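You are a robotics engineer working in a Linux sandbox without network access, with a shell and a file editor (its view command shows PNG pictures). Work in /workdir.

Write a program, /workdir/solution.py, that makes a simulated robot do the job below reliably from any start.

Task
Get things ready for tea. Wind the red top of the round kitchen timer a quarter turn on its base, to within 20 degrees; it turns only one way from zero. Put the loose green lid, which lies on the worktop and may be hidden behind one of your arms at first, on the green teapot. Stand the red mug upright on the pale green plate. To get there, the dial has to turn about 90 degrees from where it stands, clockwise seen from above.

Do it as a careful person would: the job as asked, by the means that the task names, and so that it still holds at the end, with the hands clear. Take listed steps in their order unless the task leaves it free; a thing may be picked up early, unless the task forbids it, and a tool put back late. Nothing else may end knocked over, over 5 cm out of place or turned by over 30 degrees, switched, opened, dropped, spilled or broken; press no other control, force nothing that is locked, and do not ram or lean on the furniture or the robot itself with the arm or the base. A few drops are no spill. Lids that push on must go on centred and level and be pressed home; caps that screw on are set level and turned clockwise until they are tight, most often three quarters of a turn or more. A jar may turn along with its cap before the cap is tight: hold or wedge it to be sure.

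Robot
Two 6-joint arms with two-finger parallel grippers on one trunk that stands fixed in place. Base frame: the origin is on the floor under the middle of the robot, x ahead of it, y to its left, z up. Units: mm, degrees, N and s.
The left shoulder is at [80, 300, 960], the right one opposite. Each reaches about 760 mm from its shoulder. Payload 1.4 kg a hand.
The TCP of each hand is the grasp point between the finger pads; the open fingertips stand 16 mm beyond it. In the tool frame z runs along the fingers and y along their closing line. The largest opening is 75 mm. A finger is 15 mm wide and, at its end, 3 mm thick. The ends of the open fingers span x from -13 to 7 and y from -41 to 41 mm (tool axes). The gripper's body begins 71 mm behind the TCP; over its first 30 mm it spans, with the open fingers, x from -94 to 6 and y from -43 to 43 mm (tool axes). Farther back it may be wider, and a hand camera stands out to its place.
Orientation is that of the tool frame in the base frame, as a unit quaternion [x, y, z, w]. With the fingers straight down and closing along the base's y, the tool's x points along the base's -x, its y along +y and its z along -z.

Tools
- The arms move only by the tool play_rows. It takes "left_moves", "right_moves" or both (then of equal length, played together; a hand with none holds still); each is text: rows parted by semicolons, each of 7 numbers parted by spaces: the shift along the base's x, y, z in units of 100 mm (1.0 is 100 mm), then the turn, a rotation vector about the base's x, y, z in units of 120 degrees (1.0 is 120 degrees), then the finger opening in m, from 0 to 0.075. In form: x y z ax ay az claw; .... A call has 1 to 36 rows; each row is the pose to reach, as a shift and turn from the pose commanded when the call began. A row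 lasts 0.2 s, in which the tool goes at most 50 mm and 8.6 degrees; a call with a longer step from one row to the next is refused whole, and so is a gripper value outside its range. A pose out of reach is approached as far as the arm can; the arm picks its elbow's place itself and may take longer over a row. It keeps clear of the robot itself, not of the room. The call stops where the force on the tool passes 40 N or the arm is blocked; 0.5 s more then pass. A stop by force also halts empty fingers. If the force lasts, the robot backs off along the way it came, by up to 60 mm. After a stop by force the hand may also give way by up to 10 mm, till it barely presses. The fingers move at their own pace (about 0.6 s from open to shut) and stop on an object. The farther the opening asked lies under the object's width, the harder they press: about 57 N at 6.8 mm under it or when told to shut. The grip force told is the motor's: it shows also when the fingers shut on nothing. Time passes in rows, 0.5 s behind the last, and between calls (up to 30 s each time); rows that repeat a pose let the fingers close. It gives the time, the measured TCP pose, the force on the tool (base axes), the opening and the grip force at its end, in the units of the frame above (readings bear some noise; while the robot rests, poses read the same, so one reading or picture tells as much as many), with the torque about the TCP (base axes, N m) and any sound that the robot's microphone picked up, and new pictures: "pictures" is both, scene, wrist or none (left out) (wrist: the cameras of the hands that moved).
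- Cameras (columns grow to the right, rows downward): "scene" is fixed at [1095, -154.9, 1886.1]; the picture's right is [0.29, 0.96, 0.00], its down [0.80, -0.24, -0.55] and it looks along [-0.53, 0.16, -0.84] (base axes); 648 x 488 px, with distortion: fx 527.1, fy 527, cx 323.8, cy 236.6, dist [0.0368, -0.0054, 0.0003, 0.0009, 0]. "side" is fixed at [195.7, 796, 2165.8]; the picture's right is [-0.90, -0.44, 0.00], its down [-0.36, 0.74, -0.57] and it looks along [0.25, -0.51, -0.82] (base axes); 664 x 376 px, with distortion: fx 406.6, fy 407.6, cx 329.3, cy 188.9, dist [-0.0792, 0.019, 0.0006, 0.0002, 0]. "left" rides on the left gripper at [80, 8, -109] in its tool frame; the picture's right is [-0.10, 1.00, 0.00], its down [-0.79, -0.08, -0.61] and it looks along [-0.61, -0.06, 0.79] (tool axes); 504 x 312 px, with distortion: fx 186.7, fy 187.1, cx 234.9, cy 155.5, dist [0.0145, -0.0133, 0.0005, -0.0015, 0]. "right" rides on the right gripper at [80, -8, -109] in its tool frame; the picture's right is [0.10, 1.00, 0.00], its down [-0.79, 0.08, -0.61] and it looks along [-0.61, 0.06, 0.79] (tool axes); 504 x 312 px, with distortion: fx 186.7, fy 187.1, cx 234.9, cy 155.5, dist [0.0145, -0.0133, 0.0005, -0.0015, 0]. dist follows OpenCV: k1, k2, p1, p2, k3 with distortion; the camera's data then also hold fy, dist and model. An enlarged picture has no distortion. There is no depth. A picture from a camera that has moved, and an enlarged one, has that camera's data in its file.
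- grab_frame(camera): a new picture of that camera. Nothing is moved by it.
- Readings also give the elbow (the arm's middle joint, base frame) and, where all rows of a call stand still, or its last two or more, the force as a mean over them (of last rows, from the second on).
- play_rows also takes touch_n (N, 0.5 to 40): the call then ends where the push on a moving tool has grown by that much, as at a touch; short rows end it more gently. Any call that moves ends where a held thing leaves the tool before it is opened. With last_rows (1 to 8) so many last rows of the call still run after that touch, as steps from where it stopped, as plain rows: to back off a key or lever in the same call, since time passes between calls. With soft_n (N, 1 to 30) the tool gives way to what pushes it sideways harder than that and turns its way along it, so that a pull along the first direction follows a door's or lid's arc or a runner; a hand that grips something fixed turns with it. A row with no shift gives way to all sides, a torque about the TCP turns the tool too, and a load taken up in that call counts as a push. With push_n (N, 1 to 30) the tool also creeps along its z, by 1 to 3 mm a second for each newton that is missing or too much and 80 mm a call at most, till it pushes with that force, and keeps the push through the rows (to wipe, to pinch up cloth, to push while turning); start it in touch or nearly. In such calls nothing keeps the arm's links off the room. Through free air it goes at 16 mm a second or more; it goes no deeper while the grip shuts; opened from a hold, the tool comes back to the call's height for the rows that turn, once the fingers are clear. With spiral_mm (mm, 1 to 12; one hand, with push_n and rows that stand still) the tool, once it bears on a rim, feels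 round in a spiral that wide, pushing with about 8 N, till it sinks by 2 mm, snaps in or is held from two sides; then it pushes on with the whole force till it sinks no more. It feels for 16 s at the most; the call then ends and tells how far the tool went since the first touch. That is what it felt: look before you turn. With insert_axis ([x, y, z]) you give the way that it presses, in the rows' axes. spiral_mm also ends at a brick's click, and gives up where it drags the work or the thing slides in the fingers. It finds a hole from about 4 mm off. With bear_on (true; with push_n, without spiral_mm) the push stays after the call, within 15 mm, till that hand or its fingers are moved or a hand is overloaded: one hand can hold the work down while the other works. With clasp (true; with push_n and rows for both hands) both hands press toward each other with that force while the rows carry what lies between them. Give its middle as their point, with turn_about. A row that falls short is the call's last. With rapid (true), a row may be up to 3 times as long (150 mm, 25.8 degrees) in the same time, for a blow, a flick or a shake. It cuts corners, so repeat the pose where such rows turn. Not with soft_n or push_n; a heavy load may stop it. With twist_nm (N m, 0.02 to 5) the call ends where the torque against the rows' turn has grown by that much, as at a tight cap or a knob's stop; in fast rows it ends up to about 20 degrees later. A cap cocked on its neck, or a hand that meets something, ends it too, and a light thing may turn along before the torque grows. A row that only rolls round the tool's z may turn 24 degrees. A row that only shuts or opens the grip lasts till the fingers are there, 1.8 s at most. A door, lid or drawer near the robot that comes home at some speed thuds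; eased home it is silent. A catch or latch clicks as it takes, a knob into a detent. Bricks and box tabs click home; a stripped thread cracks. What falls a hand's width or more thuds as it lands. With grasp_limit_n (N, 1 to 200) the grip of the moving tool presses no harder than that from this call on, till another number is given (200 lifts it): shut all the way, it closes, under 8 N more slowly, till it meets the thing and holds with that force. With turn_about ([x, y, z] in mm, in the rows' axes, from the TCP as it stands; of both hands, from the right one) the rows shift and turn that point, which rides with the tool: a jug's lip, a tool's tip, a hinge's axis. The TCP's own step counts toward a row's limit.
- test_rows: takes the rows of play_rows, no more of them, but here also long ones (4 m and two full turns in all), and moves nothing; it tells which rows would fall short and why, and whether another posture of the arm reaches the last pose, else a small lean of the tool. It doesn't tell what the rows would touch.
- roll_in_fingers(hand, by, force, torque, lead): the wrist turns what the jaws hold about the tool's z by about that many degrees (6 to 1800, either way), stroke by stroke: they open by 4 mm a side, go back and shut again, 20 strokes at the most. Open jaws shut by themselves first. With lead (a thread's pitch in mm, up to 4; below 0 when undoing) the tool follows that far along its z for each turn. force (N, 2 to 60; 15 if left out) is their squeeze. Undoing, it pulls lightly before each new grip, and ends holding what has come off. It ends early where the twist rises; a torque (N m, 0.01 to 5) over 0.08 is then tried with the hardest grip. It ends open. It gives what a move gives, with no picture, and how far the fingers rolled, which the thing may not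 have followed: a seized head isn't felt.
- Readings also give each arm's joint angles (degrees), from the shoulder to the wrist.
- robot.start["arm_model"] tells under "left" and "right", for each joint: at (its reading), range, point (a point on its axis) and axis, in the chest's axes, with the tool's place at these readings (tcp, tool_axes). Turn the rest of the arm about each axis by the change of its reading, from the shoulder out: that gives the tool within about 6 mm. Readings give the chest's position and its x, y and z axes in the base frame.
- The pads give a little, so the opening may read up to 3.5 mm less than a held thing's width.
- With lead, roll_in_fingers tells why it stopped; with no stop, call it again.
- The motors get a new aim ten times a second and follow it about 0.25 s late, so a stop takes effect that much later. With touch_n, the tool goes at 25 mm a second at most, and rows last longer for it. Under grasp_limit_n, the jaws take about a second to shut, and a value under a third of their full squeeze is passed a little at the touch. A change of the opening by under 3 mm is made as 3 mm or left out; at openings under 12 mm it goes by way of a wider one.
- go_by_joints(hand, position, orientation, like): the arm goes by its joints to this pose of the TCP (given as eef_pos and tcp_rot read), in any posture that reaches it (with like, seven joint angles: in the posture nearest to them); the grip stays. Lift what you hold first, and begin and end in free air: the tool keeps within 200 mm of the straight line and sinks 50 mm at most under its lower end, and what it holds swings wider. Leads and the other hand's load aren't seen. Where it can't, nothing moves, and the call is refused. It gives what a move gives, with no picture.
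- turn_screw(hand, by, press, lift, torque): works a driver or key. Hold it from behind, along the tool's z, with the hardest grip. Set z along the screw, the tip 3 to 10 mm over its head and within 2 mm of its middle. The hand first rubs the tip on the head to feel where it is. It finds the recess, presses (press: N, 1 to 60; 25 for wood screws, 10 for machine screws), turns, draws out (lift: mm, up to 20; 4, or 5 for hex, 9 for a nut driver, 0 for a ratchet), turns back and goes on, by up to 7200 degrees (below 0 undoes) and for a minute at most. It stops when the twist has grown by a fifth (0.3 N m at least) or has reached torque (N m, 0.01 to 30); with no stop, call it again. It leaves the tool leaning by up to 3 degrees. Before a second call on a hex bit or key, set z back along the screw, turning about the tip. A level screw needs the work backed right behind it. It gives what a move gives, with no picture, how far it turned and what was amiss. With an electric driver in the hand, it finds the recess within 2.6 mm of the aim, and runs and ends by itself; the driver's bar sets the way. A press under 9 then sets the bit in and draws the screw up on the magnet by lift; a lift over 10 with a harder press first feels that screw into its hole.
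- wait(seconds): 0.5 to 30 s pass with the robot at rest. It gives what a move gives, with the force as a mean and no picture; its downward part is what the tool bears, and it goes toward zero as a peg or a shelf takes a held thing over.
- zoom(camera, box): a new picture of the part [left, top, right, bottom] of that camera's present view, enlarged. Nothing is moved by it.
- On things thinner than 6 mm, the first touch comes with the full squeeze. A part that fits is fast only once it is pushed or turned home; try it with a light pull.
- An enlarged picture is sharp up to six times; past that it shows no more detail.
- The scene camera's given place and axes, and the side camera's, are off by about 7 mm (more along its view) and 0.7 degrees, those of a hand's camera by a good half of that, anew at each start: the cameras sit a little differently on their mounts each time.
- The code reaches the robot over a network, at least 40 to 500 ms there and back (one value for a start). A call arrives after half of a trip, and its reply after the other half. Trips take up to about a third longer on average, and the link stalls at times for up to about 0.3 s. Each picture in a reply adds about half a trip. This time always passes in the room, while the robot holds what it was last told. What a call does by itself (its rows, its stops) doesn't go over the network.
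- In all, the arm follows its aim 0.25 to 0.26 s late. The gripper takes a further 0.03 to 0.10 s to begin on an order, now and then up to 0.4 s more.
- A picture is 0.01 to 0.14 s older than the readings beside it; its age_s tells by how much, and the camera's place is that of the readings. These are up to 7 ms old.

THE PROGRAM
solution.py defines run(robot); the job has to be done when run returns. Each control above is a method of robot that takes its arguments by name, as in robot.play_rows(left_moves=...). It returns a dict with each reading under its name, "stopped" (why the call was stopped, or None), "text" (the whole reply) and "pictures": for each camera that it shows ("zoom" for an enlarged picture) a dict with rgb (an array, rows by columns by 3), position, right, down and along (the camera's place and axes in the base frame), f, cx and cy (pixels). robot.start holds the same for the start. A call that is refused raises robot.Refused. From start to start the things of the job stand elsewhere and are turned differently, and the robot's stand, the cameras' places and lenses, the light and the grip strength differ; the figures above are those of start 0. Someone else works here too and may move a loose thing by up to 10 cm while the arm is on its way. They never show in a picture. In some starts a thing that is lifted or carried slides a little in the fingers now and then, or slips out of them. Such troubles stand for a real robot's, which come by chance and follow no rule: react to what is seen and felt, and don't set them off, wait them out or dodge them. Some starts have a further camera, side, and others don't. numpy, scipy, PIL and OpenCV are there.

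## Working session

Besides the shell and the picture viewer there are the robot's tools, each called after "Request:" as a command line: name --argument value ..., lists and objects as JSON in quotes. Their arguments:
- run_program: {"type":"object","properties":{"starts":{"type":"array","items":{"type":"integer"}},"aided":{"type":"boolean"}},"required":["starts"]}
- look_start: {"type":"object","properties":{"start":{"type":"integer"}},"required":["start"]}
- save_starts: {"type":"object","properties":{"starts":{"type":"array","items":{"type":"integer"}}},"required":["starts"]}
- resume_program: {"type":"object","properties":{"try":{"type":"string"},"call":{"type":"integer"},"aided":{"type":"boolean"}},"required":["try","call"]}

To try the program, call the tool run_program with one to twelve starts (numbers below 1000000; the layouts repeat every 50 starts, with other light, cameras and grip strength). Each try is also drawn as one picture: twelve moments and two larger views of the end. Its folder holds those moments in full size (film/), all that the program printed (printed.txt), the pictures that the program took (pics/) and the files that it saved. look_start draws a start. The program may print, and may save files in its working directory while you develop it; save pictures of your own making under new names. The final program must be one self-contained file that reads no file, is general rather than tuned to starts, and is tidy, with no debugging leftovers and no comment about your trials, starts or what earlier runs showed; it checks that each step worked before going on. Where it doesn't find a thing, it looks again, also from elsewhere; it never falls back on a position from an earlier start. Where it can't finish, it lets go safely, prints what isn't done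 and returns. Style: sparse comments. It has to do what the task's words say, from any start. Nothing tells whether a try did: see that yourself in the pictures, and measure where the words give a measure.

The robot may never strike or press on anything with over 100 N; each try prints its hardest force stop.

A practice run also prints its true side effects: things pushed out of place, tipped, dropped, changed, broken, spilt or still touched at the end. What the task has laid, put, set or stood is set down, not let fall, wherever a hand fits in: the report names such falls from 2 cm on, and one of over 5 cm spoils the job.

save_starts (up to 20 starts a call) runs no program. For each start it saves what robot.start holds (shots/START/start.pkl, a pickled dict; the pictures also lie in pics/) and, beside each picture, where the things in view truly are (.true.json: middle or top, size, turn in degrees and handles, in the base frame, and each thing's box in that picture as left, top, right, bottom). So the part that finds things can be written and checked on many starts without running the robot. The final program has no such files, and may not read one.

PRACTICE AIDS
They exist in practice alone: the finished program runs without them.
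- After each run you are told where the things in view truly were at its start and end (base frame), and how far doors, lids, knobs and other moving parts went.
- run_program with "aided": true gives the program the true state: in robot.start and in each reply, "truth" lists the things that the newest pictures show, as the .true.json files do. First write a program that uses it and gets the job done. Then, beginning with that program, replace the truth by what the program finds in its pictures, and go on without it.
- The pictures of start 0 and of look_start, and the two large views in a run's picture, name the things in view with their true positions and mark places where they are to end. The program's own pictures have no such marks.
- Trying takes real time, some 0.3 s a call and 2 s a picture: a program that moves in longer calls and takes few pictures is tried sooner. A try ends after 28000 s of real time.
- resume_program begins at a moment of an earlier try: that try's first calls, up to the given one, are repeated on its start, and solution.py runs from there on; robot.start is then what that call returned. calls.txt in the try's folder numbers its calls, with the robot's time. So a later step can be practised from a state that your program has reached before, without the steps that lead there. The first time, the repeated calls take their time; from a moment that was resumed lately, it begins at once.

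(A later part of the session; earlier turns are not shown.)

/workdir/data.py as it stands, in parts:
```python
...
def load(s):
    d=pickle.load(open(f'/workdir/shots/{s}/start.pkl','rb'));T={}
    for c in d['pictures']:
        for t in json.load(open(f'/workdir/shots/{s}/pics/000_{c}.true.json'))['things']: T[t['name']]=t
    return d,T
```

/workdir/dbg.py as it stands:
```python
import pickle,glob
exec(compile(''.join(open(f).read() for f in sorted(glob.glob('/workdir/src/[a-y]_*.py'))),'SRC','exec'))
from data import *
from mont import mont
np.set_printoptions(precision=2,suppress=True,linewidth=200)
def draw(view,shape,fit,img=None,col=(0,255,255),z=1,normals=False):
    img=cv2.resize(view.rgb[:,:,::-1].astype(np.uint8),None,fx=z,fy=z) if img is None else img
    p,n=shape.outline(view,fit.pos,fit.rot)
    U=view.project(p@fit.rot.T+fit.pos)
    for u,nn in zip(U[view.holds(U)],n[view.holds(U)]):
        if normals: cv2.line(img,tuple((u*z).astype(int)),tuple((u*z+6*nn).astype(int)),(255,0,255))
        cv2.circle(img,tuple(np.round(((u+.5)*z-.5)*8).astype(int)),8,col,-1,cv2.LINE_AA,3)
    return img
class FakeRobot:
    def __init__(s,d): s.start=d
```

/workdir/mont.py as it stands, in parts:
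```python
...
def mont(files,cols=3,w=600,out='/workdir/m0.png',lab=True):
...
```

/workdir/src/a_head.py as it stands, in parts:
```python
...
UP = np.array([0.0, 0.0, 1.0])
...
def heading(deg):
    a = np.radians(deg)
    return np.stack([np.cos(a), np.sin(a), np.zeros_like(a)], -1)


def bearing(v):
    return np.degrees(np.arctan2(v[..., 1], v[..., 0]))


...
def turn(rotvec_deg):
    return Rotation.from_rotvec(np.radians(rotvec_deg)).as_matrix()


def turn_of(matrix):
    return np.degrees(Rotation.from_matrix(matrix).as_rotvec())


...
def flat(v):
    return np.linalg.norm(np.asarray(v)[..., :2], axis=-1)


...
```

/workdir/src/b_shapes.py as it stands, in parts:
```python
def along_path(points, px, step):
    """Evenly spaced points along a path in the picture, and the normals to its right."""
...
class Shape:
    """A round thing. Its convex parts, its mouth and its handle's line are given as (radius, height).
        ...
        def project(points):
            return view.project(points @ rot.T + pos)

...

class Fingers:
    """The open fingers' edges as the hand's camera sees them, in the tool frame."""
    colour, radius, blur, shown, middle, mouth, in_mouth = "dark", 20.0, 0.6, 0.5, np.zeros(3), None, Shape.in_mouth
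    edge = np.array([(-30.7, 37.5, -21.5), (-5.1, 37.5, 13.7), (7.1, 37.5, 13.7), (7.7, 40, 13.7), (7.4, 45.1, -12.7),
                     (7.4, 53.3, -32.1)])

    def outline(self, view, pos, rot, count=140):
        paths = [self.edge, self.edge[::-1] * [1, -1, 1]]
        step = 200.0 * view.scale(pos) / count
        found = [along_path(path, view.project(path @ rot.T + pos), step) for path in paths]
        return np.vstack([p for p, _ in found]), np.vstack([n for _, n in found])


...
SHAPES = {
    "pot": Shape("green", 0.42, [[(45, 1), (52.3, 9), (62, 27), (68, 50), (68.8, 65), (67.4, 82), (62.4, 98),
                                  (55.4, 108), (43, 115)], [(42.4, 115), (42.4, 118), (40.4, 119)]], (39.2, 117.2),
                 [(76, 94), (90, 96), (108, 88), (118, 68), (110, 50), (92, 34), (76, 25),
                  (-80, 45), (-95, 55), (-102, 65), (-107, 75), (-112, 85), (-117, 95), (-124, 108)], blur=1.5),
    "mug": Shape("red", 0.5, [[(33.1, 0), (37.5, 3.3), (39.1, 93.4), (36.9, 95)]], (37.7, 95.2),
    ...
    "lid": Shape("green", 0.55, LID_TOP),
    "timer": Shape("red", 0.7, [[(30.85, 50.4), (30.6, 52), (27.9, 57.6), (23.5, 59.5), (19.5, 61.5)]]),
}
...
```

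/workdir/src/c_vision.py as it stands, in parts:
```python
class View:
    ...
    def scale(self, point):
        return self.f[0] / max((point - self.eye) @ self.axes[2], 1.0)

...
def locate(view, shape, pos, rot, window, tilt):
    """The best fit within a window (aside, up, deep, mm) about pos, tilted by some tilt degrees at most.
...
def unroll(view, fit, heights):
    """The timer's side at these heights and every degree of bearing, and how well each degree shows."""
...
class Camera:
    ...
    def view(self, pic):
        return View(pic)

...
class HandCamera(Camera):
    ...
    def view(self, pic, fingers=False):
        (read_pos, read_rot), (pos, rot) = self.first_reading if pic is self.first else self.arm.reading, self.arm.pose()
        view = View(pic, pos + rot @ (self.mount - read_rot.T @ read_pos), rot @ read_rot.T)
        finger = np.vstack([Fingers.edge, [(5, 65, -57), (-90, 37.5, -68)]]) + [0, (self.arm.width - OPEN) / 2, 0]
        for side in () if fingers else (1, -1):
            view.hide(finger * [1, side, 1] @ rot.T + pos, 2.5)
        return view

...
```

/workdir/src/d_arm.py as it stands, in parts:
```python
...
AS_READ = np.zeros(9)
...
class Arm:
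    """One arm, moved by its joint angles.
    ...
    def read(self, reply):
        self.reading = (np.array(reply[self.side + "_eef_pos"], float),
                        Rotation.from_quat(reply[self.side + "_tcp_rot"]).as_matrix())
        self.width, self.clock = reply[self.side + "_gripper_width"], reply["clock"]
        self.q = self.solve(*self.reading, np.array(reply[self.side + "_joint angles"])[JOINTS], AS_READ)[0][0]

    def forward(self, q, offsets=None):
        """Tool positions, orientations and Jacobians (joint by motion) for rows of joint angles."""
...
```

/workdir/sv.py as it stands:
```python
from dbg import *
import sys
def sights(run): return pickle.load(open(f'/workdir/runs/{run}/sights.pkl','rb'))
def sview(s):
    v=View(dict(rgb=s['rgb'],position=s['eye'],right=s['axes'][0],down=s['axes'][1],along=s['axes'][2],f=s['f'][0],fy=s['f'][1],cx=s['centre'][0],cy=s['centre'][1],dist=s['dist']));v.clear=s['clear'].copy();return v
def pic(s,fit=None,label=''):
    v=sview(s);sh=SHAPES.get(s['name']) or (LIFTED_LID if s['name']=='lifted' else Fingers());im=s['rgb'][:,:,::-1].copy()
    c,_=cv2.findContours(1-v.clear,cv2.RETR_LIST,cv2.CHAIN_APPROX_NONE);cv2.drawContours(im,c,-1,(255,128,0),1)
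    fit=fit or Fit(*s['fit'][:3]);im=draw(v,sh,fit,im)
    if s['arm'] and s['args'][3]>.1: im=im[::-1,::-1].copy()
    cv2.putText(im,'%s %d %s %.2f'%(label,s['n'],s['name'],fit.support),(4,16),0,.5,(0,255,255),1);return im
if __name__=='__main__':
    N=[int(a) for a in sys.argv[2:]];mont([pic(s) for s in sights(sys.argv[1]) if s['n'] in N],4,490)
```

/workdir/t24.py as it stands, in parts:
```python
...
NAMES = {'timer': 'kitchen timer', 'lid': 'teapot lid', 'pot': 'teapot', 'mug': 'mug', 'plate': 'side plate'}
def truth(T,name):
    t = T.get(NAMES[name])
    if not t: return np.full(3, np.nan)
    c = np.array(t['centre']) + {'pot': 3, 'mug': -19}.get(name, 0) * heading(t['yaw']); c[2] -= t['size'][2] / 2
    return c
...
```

```bash
cd /workdir && python sv.py 020_start4 19 23 24 25 26 27 63 65 99 101 135 137; sed -n '14,36p' runs/020_start4/trace.txt | cut -c1-170; echo; grep -n -A48 "plan_put" runs/020_start8/trace.txt | head -75 | cut -c1-170; echo;  grep -A24 "plan_put" runs/020_start17/trace.txt | head -30 | cut -c1-170
```

```text
 11   7.6 confirm scene lid [ 620. -400.  900.] (array([-6. ,  5.5,  0. ]), np.float64(0.0), np.float64(0.0)) | true [ 627. -407.  900.] yaw 168.0 tilt 0
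 12   7.6   see timer far off [-0.5  3.  -2.5] tilt [ 0. -0.] sup 1.00 score 1.00 
 12   7.6 confirm scene timer [660.  85. 900.] (array([-4.5,  0.5,  0. ]), np.float64(0.0), np.float64(0.0)) | true [665.  88. 900.] yaw 131.0 tilt 0
 12   7.6 plan_stroke ['left', 58.0, 15.6, 20.6]
 13  18.3   play l 15 by [ 332.3 -218.9  -99.9] err [0.6 0.6 1.3] q [ 29.  50.  40.  41. 126.  27.] F [ 4.3 -2.6  1.8]  
 15  18.3   see timer wrist off [ 3.2 -6.   4.9] tilt [-0.7 -1.5] sup 1.00 score 1.00 
 17  20.6   see timer wrist off [ 0.1 -0.  -0. ] tilt [-0.8 -1.5] sup 1.00 score 1.00 
 18  23.8   play l 4 by [ 29.2   3.  -26.7] err [ 0.5 -1.2  1.1] q [ 27.  58.  31.  40. 125.  26.] F [-15.1   7.1  -3.7]  
 19  23.8   see timer wrist off [ 1.4  2.9 -0.5] tilt [ 0.1 -0.6] sup 0.99 score 0.89 
 20  27.9   play l 2 by [ 0.2  4.  -1.5] err [-0.6  0.3 -3.7] q [ 27.  56.  35.  37. 125.  26.] F [-2.9  1.9 -0.8] W 
 21  31.1   play l 2 by [ 0.6 -0.3  3.7] err [-0.6 -0.2 -3.7] q [ 27.  57.  35.  38. 125.  26.] F [ 0.8 -0.5  0.3] W 
 22  34.5   play l 2 by [0.6 0.2 3.7] err [-0.6 -0.2 -4.2] q [ 27.  57.  35.  38. 125.  26.] F [-4.8  1.4 -2.2] W 
 23  34.5   see timer wrist off [-2.2 -1.6 -1.2] tilt [-0.6  2.7] sup 0.78 score 0.97 
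 24  39.8   play l 5 by [  1.4  -0.8 -31.1] err [-0.8  0.1 -2.3] q [ 27.  56.  44.  30. 124.  26.] F [-9.6  5.5 -2.2] W 
 25  42.9   play l 2 by [ 0.7 -0.1  2.3] err [-0.6  0.5 -4.5] q [ 27.  56.  45.  30. 124.  26.] F [-4.1  1.4 -1.3] W 
 26  46.2   play l 2 by [ 0.6 -0.5  4.5] err [ 0.4  0.2 -1.1] q [ 27.  56.  44.  30. 124.  26.] F [ 0.5 -0.2  0.3] W 
 27  46.2   see timer wrist off [22.7  8.4  4.5] tilt [ 0.5 -7. ] sup 0.69 score 0.76 
 28  46.2   see timer wrist off [6.  0.8 2.7] tilt [ 0.7 -4.5] sup 0.82 score 0.93 WIDE
 29  50.9   play l 2 by [ 1.3 -0.   3.6] err [-0.5  0.4 -1.8] q [ 27.  55.  45.  28. 125.  26.] F [-5.   2.7 -2.1] W 
 30  50.9   see timer far off [-1.5 -0.6 -3.4] tilt [ 0. -0.] sup 0.74 score 0.96 
 30  50.9 DIAL 0.0 zero 41 marks [0.  0.  0.  0.8] | true 0.0 base 131.0
 31  53.2   grip 0.0 -> 60.9 19.5
 32  58.4   play l 21 by [-0.  0. -0.] err [ 0.2  1.4 -1.5] q [ 23.  46.  63.  13. 106.  10.] F [-7.7  2.   0.5]  

84: 78 112.1 plan_put [18.8, 6.0]
85- 79 117.3   play r 20 by [-41.3 221.  109.3] err [ 0.3 -1.4  3.4] q [12. 45. 37. 38. 85. -5.] F [-5.8 -1.6 -3.9]  0.8
86- 81 117.3   see lifted wrist off [-0.1 -0.8 -0. ] tilt [-0.5 -0.1] sup 0.67 score 0.71 
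87- 81 117.3   hold [29.6 -0.6 25.3] tilt 6.3 to seat [ 0.3 -2.2 35.6] | true [ 0.  -3.8 36.5] 8
88- 82 117.3   see pot wrist off [-2.6  1.6 -1.5] tilt [-0.4  1. ] sup 0.80 score 0.78 
89- 82 117.3   look: to seat [ 1.1 -4.3 36.7] | true [ 0.  -3.8 36.5] 8 sup 1.00
90- 83 122.3   play r 3 by [ -0.7   4.  -10.5] err [-0.3  1.1 -2.5] q [13. 45. 40. 36. 85. -4.] F [ 0.2 -0.6 -1.7] W 0.8
91- 84 125.4   play r 2 by [ 0.3 -1.1  2.5] err [0.3 1.2 2.6] q [13. 45. 39. 36. 85. -4.] F [2.6 0.5 0. ] W 1.0
92- 85 128.5   play r 2 by [-0.3 -1.2 -2.6] err [ 0.5 -0.3 -0. ] q [13. 45. 40. 36. 85. -4.] F [11.   3.3  4.8] W 0.8
93- 86 128.5   see lifted wrist off [-0.7  1.6 -0.4] tilt [0.  0.2] sup 0.62 score 0.56 
94- 86 128.5   hold [30.   1.1 25.4] tilt 5.9 to seat [-0.1  1.2 25.8] | true [ 0.   1.2 24.5] 7
95- 87 128.5   see pot wrist off [-1.8 -1.1  0.4] tilt [-0.3  1. ] sup 0.65 score 0.67 
96- 87 128.5   look: to seat [-0.1  2.2 25.2] | true [ 0.   1.2 24.5] 7 sup 0.99
97- 88 132.8   play r 2 by [ 0.1 -2.2  1. ] err [0.1 0.4 1.9] q [12. 45. 39. 36. 85. -4.] F [-0.7  0.5 -0.1] W 0.8
98- 89 132.8   see lifted wrist off [ 0.8 -1.7  0.2] tilt [-0.  -0.2] sup 0.65 score 0.59 
99- 89 132.8   hold [29.7 -0.7 25.5] tilt 6.4 to seat [ 1.  -1.3 28.3] | true [ 0.   0.2 28.5] 7
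100- 90 132.8   see pot wrist off [-0.9 -1.6 -0.8] tilt [-0.3  0.8] sup 0.68 score 0.78 
101- 90 132.8   look: to seat [ 0.4 -0.2 28.9] | true [ 0.   0.2 28.5] 7 sup 0.99
102- 91 136.7   play r 8 by [ -0.1   0.3 -34.7] err [2.9 2.2 8. ] q [13. 42. 52. 25. 85. -4.] F [8.2 1.4 1.8]  0.8
103- 92 137.8   play r 2 by [0. 0. 0.] err [ 0.1  0.3 -0.4] q [13. 42. 52. 26. 85. -4.] F [-4.  -1.2 -2.6]  
104- 93 139.7   grip 44.0 -> 43.9 0.0
105- 94 142.2   play r 4 by [-0. -0. 32.] err [ 0.8 -0.1  0.2] q [12. 46. 37. 36. 85. -4.] F [-7.1 -0.6 -3.1]  
106- 95 142.2   see lid wrist off [3.7 2.7 0.2] tilt [ 0.6 -1.3] sup 0.46 score 0.47 
107- 95 142.2 RECOVER Trouble the lid doesn't sit right on the pot
108- 96 148.9   play r 16 by [-376.3 -151.6   33.5] err [ 0.9 -0.1  2.3] q [ -0. -40. 113.  52.  90.  -2.] F [0.3 0.4 2. ]  
109- 98 148.9   see pot far off [-6.3  6.8 -9.3] tilt [ 0. -0.] sup 0.56 score 0.49 
110- 98 148.9 confirm scene pot [ 691.8 -166.1  900. ] (array([4.8, 1.8, 0.5]), np.float64(355.0), np.float64(0.56)) | true [ 675.  -150.2  899.5] yaw -3.0 tilt 0
111- 98 148.9 plan_take ['right', 60.0, 18.8, 0.0]
112- 99 154.4   play r 13 by [345.6 140.9 -18. ] err [-1.  -1.5  1.6] q [12. 37. 47. 37. 84. -6.] F [-1.5  0.1  0.6]  
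113-101 154.4   see pot far off [-6.8  8.3 -7.8] tilt [0. 0.] sup 0.55 score 0.47 
114-101 154.4 confirm scene pot [ 691.8 -166.1  900. ] (array([5.2, 1.6, 0.5]), np.float64(355.0), np.float64(0.56)) | true [ 675.  -150.2  899.5] yaw -3.0 tilt 0
115-102 154.4   see lid wrist off [6.  4.6 1.7] tilt [ 2.5 -5.4] sup 0.66 score 0.54 
116-103 158.3   play r 4 by [ 31.9  14.  -20.8] err [ 0.2 -1.7 -0. ] q [13. 47. 34. 38. 85. -5.] F [-6.1 -1.9 -3.5]  
117-104 158.3   see lid wrist off [0.2 0.4 1.3] tilt [ 1.4 -3.1] sup 0.53 score 0.42 
118-105 158.3   see lid wrist off [ 0.7  0.9 -0.8] tilt [ 0.6 -1.2] sup 0.60 score 0.48 WIDE
119-106 164.8   play r 5 by [ -0.2   2.3 -32.8] err [ 0.   0.3 -1.4] q [13. 43. 51. 26. 85. -5.] F [-4.4 -1.3 -1.7] W 
120-107 164.8   see lid wrist off [-0.9 -2.   1.5] tilt [ 0.6 -0.4] sup 0.61 score 0.37 
121-108 168.5   play r 2 by [-1.1 -2.5  2.9] err [-0.2  0.1 -2.1] q [13. 42. 53. 25. 85. -5.] F [-3.8 -1.  -2.4] W 
122-109 170.3   grip 0.0 -> 18.7 26.8
123-110 172.6   play r 5 by [-0. -0. 30.] err [-0.2 -0.3  0.7] q [13. 44. 40. 34. 85. -5.] F [-7.8 -1.6 -3.9]  0.8
124-111 172.6   see lifted wrist off [-0.1  0.1  0.7] tilt [ 2.1 -4.3] sup 0.65 score 0.65 
125-111 172.6   hold [31.8  0.7 23.6] tilt 5.0 to seat [-0.1 -0.3 31.5] | true [ 2.   1.1 32.5] 8
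126:111 172.6 plan_put [18.8, 3.0]
127-112 176.9   play r 7 by [ 1.2  1.  -1.2] err [-1.4 -0.7  3.5] q [13. 49. 31. 41. 85. -6.] F [-8.2 -1.9 -4.4]  0.8
128-114 176.9   see lifted wrist off [ 0.7 -0.1  0.1] tilt [ 0.1 -0.5] sup 0.65 score 0.66 
129-114 176.9   hold [31.4  0.4 24. ] tilt 3.6 to seat [-0.6 -0.8 33.7] | true [ 2.   0.1 34.5] 6
130-115 176.9   see pot wrist off [-5.1 -1.9 -1.6] tilt [-0.7  1.5] sup 0.74 score 0.82 
131-115 176.9   look: to seat [ 2.7  0.3 34.3] | true [ 2.   0.1 34.5] 6 sup 0.96
132-116 182.3   play r 3 by [ -2.1  -0.1 -10.1] err [-0.1 -0.6  2.4] q [13. 48. 33. 40. 85. -6.] F [-4.5  0.1 -1.8] W 0.8
133-117 185.6   play r 2 by [ 0.1  0.6 -2.4] err [-0.4  0.5 -4.9] q [13. 47. 36. 39. 85. -6.] F [7.1 1.3 1.3] W 0.6
134-118 188.7   play r 2 by [ 0.4 -0.5  4.9] err [ 0.5  0.5 -0.5] q [13. 47. 35. 39. 85. -6.] F [-0.3  0.2 -2.7] W 1.0
135-119 188.7   see lifted wrist off [ 0.5  0.3 -0.3] tilt [ 0.3 -0.6] sup 0.66 score 0.61 
136-119 188.7   hold [31.4  0.5 24.7] tilt 3.8 to seat [ 1.1  0.8 23.3] | true [ 0.   0.1 23.5] 5
137-120 188.7   see pot wrist off [-2.4 -0.2 -0.6] tilt [-0.6  1.4] sup 0.62 score 0.67 
138-120 188.7   look: to seat [ 1.4  0.5 23.2] | true [ 0.   0.1 23.5] 5 sup 0.97
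139-121 194.1   play r 2 by [-0.8 -0.2  1. ] err [0.7 0.  0.8] q [13. 50. 29. 43. 85. -6.] F [-6.3 -2.  -4.5] W 1.0
140-122 194.1   see lifted wrist off [-0.4 -0.3  0.4] tilt [-0.1 -0.1] sup 0.65 score 0.60 
141-122 194.1   hold [31.3  0.3 24.1] tilt 3.2 to seat [ 0.5 -0.2 25.3] | true [ 0.   0.1 25.5] 4
142-123 194.1   see pot wrist off [-1.4 -1.  -0.7] tilt [-0.4  1.3] sup 0.66 score 0.68 
143-123 194.1   look: to seat [-0.4  0.3 25.6] | true [ 0.   0.1 25.5] 4 sup 0.99
144-124 199.5   play r 8 by [  0.7  -0.2 -33.5] err [1.6 0.1 9.8] q [13. 44. 46. 31. 85. -6.] F [7.3 2.1 3.7]  1.0
145-125 200.6   play r 2 by [0. 0. 0.] err [-0.1  0.1 -0.3] q [13. 44. 45. 31. 85. -6.] F [-1.7 -1.6 -1.4]  
146-126 201.7   grip 44.0 -> 43.7 0.1
147-127 206.7   play r 4 by [-0. -0. 32.] err [-0.1  0.7 -1. ] q [13. 51. 27. 44. 85. -6.] F [-2.9 -0.5 -1.6]  
148-128 206.7   see lid wrist off [3.5 2.1 1.2] tilt [ 1.4 -4.1] sup 0.45 score 0.46 
149-128 206.7 RECOVER Trouble the lid doesn't sit right on the pot
150-130 216.8   play r 16 by [-377.3 -151.7   33.9] err [ 0.2 -0.2  3.6] q [ -1. -41. 114.  51.  90.  -2.] F [ 0.7 -3.1  3.4]  
151-132 216.8   see pot far off [-7.1  8.5 -7.8] tilt [ 0. -0.] sup 0.57 score 0.48 
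152-132 216.8 confirm scene pot [ 691.8 -166.1  900. ] (array([4.9, 1.8, 0.5]), np.float64(355.0), np.float64(0.56)) | true [ 675.  -150.1  899.5] yaw -2.0 tilt 0
153-132 216.8 plan_take ['right', 58.0, 18.8, 0.0]
154-133 222.9   play r 13 by [346.3 141.  -19.1] err [-2.2 -2.  -1.1] q [12. 38. 44. 40. 85. -6.] F [-5.9 -1.5 -4.4]  
155-135 222.9   see pot far off [-7.5  9.6 -6.9] tilt [0. 0.] sup 0.57 score 0.45 
156-135 222.9 confirm scene pot [ 691.8 -166.1  900. ] (array([5. , 1.8, 0.5]), np.float64(355.0), np.float64(0.56)) | true [ 675.  -150.1  899.5] yaw -2.0 tilt 0
157-136 222.9   see lid wrist off [2.7 2.6 1. ] tilt [ 1.4 -2. ] sup 0.62 score 0.54 
158-137 228.8   play r 4 by [ 31.9  13.3 -18.2] err [-0.2 -1.9  1.1] q [13. 50. 27. 44. 85. -5.] F [-6.3 -2.4 -2.7]  

 59  93.4 plan_put [27.8, 6.0]
 61 102.8   play r 22 by [-36.5 245.8 113.1] err [ 0.5 -1.  -1.9] q [16. 53. 26. 41. 80. -7.] F [-0.8 -1.  -2.1]  0.8
 63 102.8   see lifted wrist off [-0.5 -0.2 -2.2] tilt [-0.2  0.1] sup 0.63 score 0.52 
 63 102.8   hold [32.4 -0.2 24.4] tilt 5.8 to seat [-0.  -1.2 28. ] | true [-3.   1.7 26.5] 7
 64 102.8   see pot wrist off [-0.6 -4.9  1. ] tilt [-0.6  1.5] sup 0.65 score 0.68 
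 64 102.8   look: to seat [-0.5  4.  25.8] | true [-3.   1.7 26.5] 7 sup 0.96
 65 107.6   play r 2 by [ 0.5 -4.1  0.4] err [-0.3  0.7 -2. ] q [16. 52. 28. 39. 79. -7.] F [-1.3 -0.9 -2.3] W 0.8
 66 107.6   see lifted wrist off [ 0.4 -0.3  2.3] tilt [-0.1 -0. ] sup 0.65 score 0.56 
 66 107.6   hold [30.3 -0.6 23.5] tilt 5.9 to seat [ 0.   0.3 26.5] | true [-2.  -0.3 27.5] 7
 67 107.6   see pot wrist off [-1.1 -1.5 -1.4] tilt [-0.6  1.4] sup 0.67 score 0.70 
 67 107.6   look: to seat [ 0.2  2.1 26.8] | true [-2.  -0.3 27.5] 7 sup 0.96
 68 111.9   play r 2 by [-0.1 -2.2 -0.6] err [ 0.9 -0.  -4.2] q [15. 51. 30. 38. 79. -7.] F [-8.6 -1.4 -4.6] W 0.8
 69 115.2   play r 2 by [-0.9  0.   4.2] err [1.1 0.3 0.4] q [15. 52. 28. 40. 79. -7.] F [-0.5  0.  -0.6] W 1.1
 70 115.2   see lifted wrist off [-0.3  0.3 -0.5] tilt [ 0.1 -0.2] sup 0.65 score 0.56 
 70 115.2   hold [30.8 -0.2 23.7] tilt 6.3 to seat [ 0.9  0.5 26.1] | true [-1.  -1.3 26.5] 7
 71 115.2   see pot wrist off [-1.  -0.2 -1.3] tilt [-0.6  1.2] sup 0.65 score 0.66 
 71 115.2   look: to seat [ 0.6  0.5 26.5] | true [-1.  -1.3 26.5] 7 sup 0.97
 72 120.6   play r 7 by [ -0.3  -0.5 -32.2] err [1.9 1.8 8.4] q [15. 46. 45. 27. 79. -7.] F [14.2  4.7  4.3]  1.1
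 73 121.6   play r 2 by [0. 0. 0.] err [ 0.3  0.2 -0.9] q [15. 47. 45. 27. 79. -7.] F [3.6 1.  1.2]  
 74 123.1   grip 44.0 -> 43.8 0.1
 75 128.4   play r 4 by [-0. -0. 32.] err [-0.1 -0.1 -2.5] q [15. 53. 25. 40. 79. -7.] F [-3.  -1.1 -1.1]  
 76 128.4   see lid wrist off [ 0.7 -0.4  1.5] tilt [-0.9 -2.5] sup 0.46 score 0.43 
 76 128.4 RECOVER Trouble the lid doesn't sit right on the pot
 78 138.7   play r 16 by [-366.4 -194.3   36.6] err [ 0.5 -0.8  2. ] q [  2. -37. 112.  51.  91.  -1.] F [-0.3 -1.3  2. ]  
 79 138.7 RECOVER Trouble no hand can take the lid to its place
--
 95 167.2 plan_put [12.2, 0.0]
 96 172.8   play l 19 by [-36.7 223.2  13.6] err [-0.8 -2.9 -0.1] q [-7. 30. 69. 27. 94. -6.] F [ 2.7  0.  -2.4]  3.0
 98 172.8   see mug wrist off [  1.7   2.3 -14.3] tilt [ 1.1 -0.1] sup 0.60 score 0.70 
 98 172.8   hold [89.8 29.8 67.2] tilt 0.4 to seat [ 0.6 -1.8 13.2] | true [-2.3 -7.  16.5] 2
```

View /workdir/m0.png

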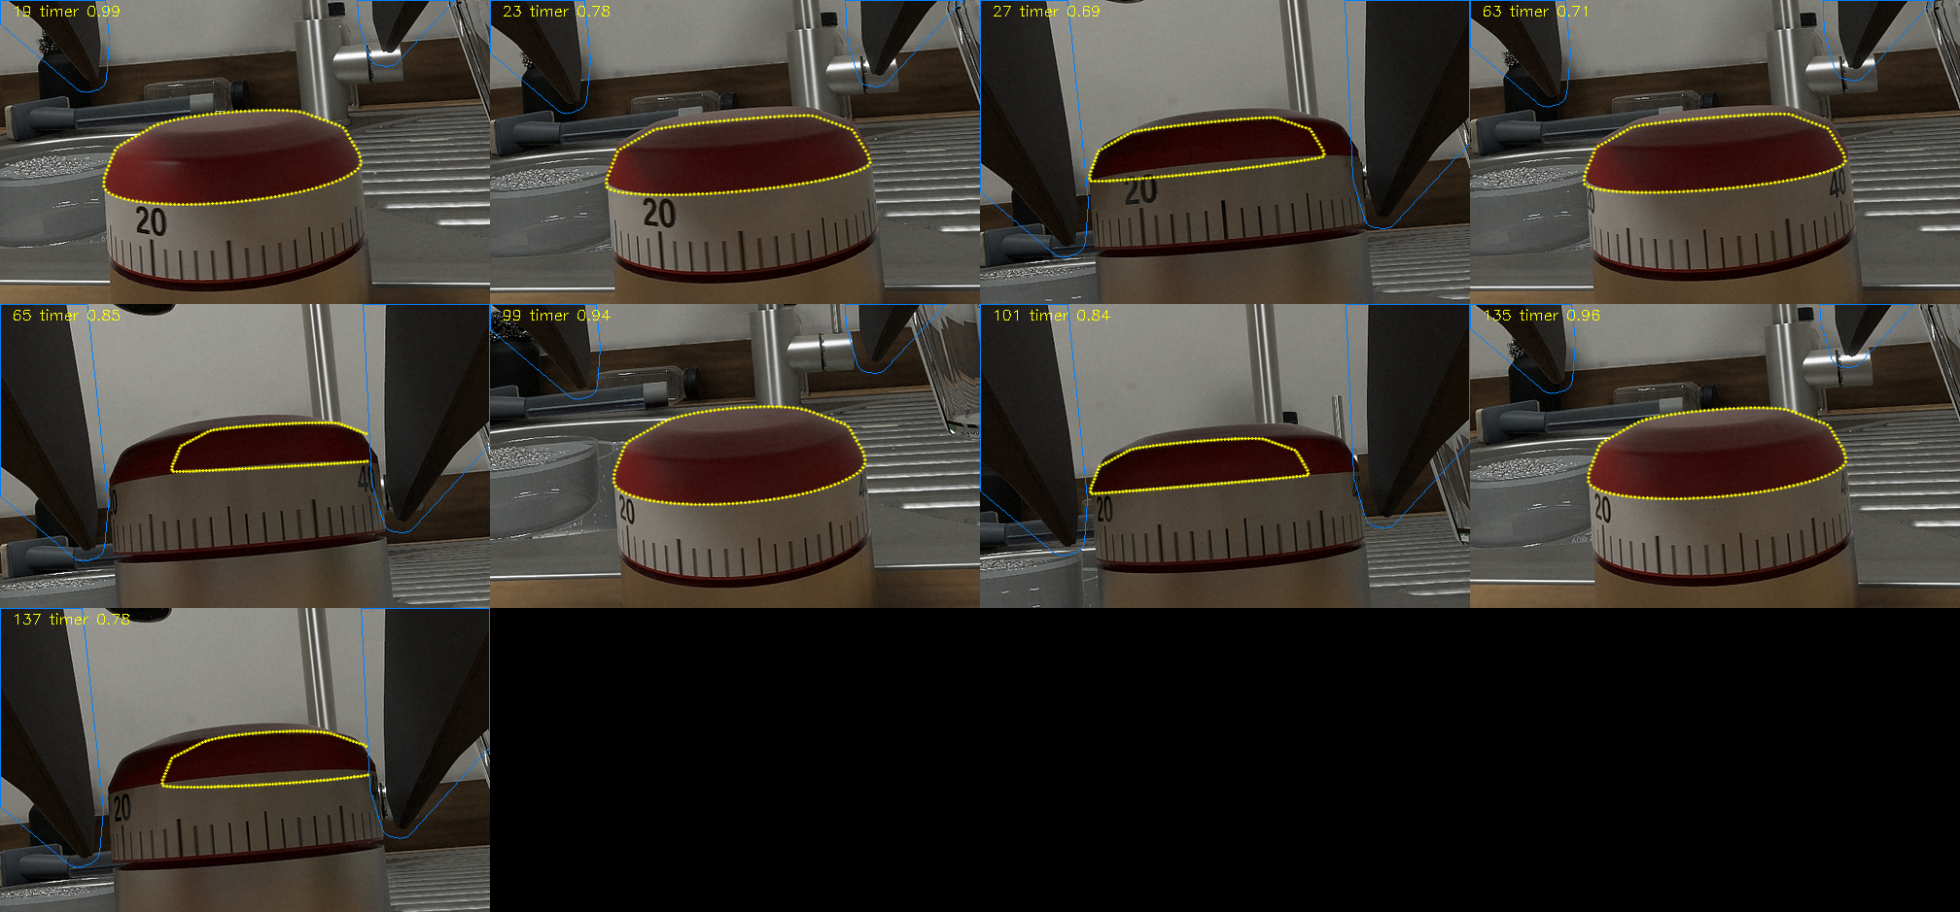

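```bash
cd /workdir && cat > t26.py <<'E'
from sv import *
from t24 import truth,NAMES
ims=[]
for run in sys.argv[1:]:
    S=sights(run)
    for s in S:
        if s['name']=='lid' and s['args'][0][2]>950 and s['args'][2][0]==24:
            t=s['T'][NAMES['lid']]; print(run,s['n'],s['fit'][0]-s['args'][0],turn_of(s['fit'][1])[:2],'%.2f'%s['fit'][2],'true',truth(s['T'],'lid')-truth(s['T'],'pot')-109*UP,t['tilt'])
            ims.append(pic(s,label=run[4:]))
mont(ims,4,490)
E
python t26.py 020_start0 020_start1 020_start4 020_start8 020_start17 020_start27
```

```text
020_start0 72 [   3.1    2.0   -0.5] [   0.3   -0.3] 0.72 true [   3.1    0.9    0.5] 0
020_start1 102 [   2.2    0.7    1.2] [   0.1   -0.9] 0.57 true [   2.2    1.0    0.5] 0
020_start4 206 [   1.3    1.7    0.8] [   0.7   -0.8] 0.63 true [   1.9    1.3    0.5] 0
020_start8 95 [   3.7    2.7    0.2] [   0.6   -1.3] 0.46 true [   4.0    1.2    1.5] 8
020_start8 128 [   3.5    2.1    1.2] [   1.4   -4.1] 0.45 true [   3.0    0.1    1.5] 5
020_start8 158 [   3.0    2.6   -1.5] [  -0.5    0.7] 0.77 true [   4.0    1.1    0.5] 0
020_start17 76 [   0.7   -0.4    1.5] [  -0.9   -2.5] 0.46 true [   3.0    0.7    1.5] 6
020_start27 100 [   2.7    0.4    0.0] [   0.4   -0.5] 0.59 true [   2.9    0.9    0.5] 0
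```

View /workdir/m0.png

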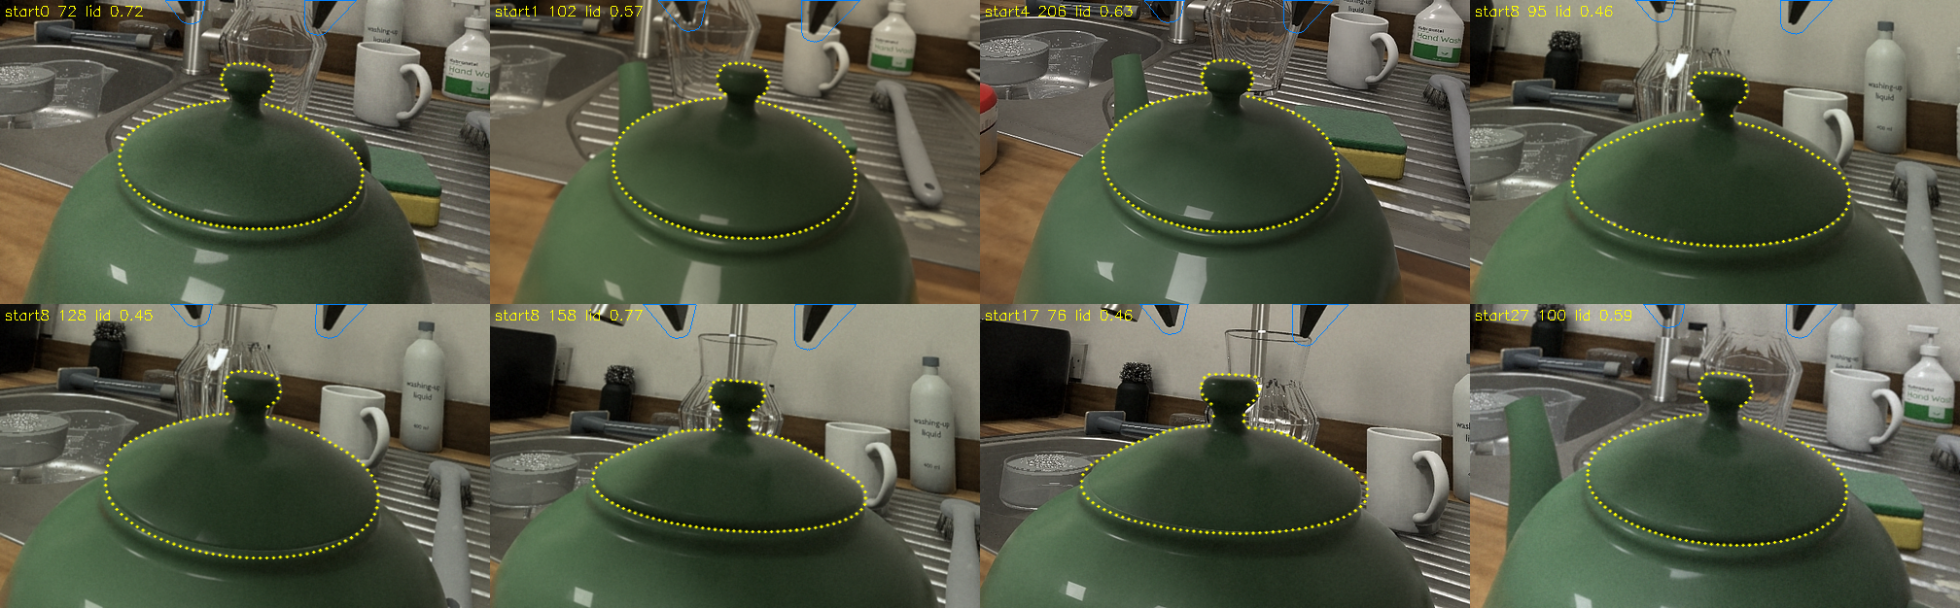

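```bash
cd /workdir && cat > t27.py <<'E'
from sv import *
P=[]
for run in ['020_start0','020_start1','020_start4','020_start17','020_start8','020_start27']:
    for s in sights(run):
        if s['name']=='timer' and s['args'][3]>.1 and s['fit'][2]>.985:
            v=sview(s);f=Fit(*s['fit'][:3]);zs=np.arange(30,53,.1)
            t,sh=unroll(v,f,zs); red=(t[...,0]+.8*t[...,1])[:,sh>.9]; light=t[...,2][:,sh>.9]
            if not red.size: continue
            red=np.median(red,1); d=np.diff(red)
            e=v.eye-f.pos
            P.append((zs[:-1][zs[:-1]<42][d[zs[:-1]<42].argmin()],zs[:-1][zs[:-1]<42][d[zs[:-1]<42].argmax()],zs[:-1][zs[:-1]>45][d[zs[:-1]>45].argmax()],np.degrees(np.arctan2(e[2]-36,flat(e)-31))))
P=np.array(P);P=P[P[:,3].argsort()];print(P[::3]);print(np.median(P,0))
E
python t27.py
```

```text
[[36.4  34.7  50.5  21.36]
 [36.2  34.7  50.6  25.59]
 [36.4  34.6  50.5  26.11]
 [36.4  34.6  50.6  28.32]
 [36.4  34.6  50.6  28.95]
 [36.3  34.6  50.5  29.24]
 [35.7  34.6  50.6  29.69]
 [35.9  34.9  50.6  32.75]
 [36.2  34.8  50.6  32.99]
 [36.2  34.7  50.7  33.86]
 [36.   34.8  50.7  37.03]
 [36.   34.8  50.6  39.16]
 [36.3  34.8  50.6  45.63]]
[36.2  34.7  50.6  29.77]
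```

```bash
cd /workdir && cat > ed.py <<'E'
def sub(f,a,b,n=1):
    s=open(f).read(); assert s.count(a)>=1,(f,a)
    if n==1: assert s.count(a)==1,(f,a,s.count(a))
    open(f,'w').write(s.replace(a,b))
def between(f,a,b,new):
    s=open(f).read(); i=s.index(a); j=s.index(b,i+1) if b else len(s)
    open(f,'w').write(s[:i]+new+s[j:])
A,B,C,D,P,J=['/workdir/src/'+x for x in ('a_head.py','b_shapes.py','c_vision.py','d_arm.py','e_plan.py','f_job.py')]
E
python - <<'E'
from ed import *
sub(B,'''class Fingers:''','''class TimerTop(Shape):
    """The red cap, and the two edges of the white label under it."""
    label = (50.5, 36.1)

    def outline(self, view, pos, rot, count=140):
        points, normals = super().outline(view, pos, rot, count)
        found = [(points[points[:, 2] > self.label[0] + 0.3], normals[points[:, 2] > self.label[0] + 0.3])]
        near = bearing(rot.T @ (view.eye - pos)) + np.linspace(70, -70, 40)
        for z, bearings in list(zip(self.label, (near, near[::-1])))[:1 + (count > 50)]:
            path = 31.0 * heading(bearings) + z * UP
            found.append(along_path(path, view.project(path @ rot.T + pos), 180.0 * view.scale(pos) / count))
        return np.vstack([p for p, _ in found]), np.vstack([n for _, n in found])


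class Fingers:''')
sub(B,'"timer": Shape("red"','"timer": TimerTop("red"')
E
cat > t28.py <<'E'
from sv import *
from t24 import truth
np.set_printoptions(precision=1,suppress=True,linewidth=220,formatter={'float':lambda v:'%5.1f'%v})
ims=[]
for run in sys.argv[1:]:
    st=int(run.split('start')[1]); d,_=load(st%50); arms={h:Arm(FakeRobot(d),h) for h in ('left','right')}; E=[];far=[]
    for s in sights(run):
        if s['name']!='timer': continue
        v=sview(s);f=locate(v,SHAPES['timer'],*s['args'])
        if s['args'][3]<.1: far.append((s['fit'][2],f.support,f.score,*(f.pos-s['fit'][0])));continue
        side,(p,r),q,w=s['arm']; a=arms[side]; (rp,),(rr,),_=a.forward(q,AS_READ); M=rr@r.T; mid=SHAPES['timer'].middle
        fp=rp+M@(f.pos+f.rot@mid-p); w_=np.degrees(np.cross(M@f.rot[:,2],UP)); e=truth(s['T'],'timer')+mid+turn(w_)@(rp-fp)-rp
        E.append(np.r_[e,w_[:2],f.support,f.score,s['n'],s['fit'][2]])
        if f.support<.8 or s['fit'][2]<.8: ims.append(pic(s,f,run[4:]))
    E=np.array(E);print(run,len(E),'e',np.median(E[:,:5],0),'sd',E[:,:5].std(0),'max',np.abs(E[:,:5]-np.median(E[:,:5],0)).max(0),'sup min %.2f med %.2f score min %.2f'%(E[:,5].min(),np.median(E[:,5]),E[:,6].min()))
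    print('   far sup',np.round(np.array(far)[:,1],2).tolist(),'was',np.round(np.array(far)[:,0],2).tolist())
mont(ims[:16],4,490)
E
python t28.py 020_start0 020_start1 020_start4 020_start8 020_start17 020_start27
```

```text
020_start0 9 e [ -4.3  -5.9   7.7  -3.2  -2.9] sd [  1.0   1.2   0.3   0.7   0.8] max [  2.0   2.0   0.4   1.7   1.9] sup min 0.85 med 0.97 score min 0.69
   far sup [0.99, 0.72, 0.94, 0.77, 0.93] was [1.0, 0.7, 0.99, 0.74, 0.97]
020_start1 13 e [  1.8  -1.1  -5.0  -3.1   0.4] sd [  0.5   1.2   0.5   0.3   0.6] max [  0.9   2.1   1.3   0.7   1.3] sup min 0.88 med 0.92 score min 0.75
   far sup [0.97, 0.39, 0.88, 0.35, 0.88, 0.32, 0.9] was [1.0, 0.33, 0.79, 0.38, 0.82, 0.4, 0.82]
020_start4 61 e [  1.6   1.1  -4.1   0.7   1.8] sd [  1.6   1.2   0.6   0.2   0.7] max [  4.8   2.8   1.7   0.7   2.9] sup min 0.66 med 0.95 score min 0.81
   far sup [0.95, 0.84, 0.87, 0.82, 0.87, 0.85, 0.9] was [1.0, 0.74, 0.91, 0.75, 0.89, 0.74, 0.91]
020_start8 17 e [  1.5   0.3  -4.0   1.3   1.6] sd [  6.8   3.2   1.2   0.2   1.1] max [ 27.7  12.5   2.1   0.7   3.7] sup min 0.56 med 0.82 score min 0.77
   far sup [0.98] was [1.0]
020_start17 9 e [  1.4   0.5  -0.5  -2.6  -1.0] sd [  0.8   2.0   0.2   0.3   1.0] max [  1.9   4.9   0.3   0.5   2.3] sup min 0.94 med 0.96 score min 0.59
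   far sup [0.94, 0.92, 0.78, 0.96, 0.77] was [1.0, 0.86, 0.59, 0.91, 0.55]
020_start27 9 e [  3.4  11.9 -18.1   5.6   6.7] sd [  2.7   4.3   4.9   0.4   0.6] max [  4.2   6.9  10.7   0.7   1.3] sup min 0.89 med 0.95 score min 0.70
   far sup [0.57, 0.26, 0.26] was [0.73, 0.31, 0.36]
```

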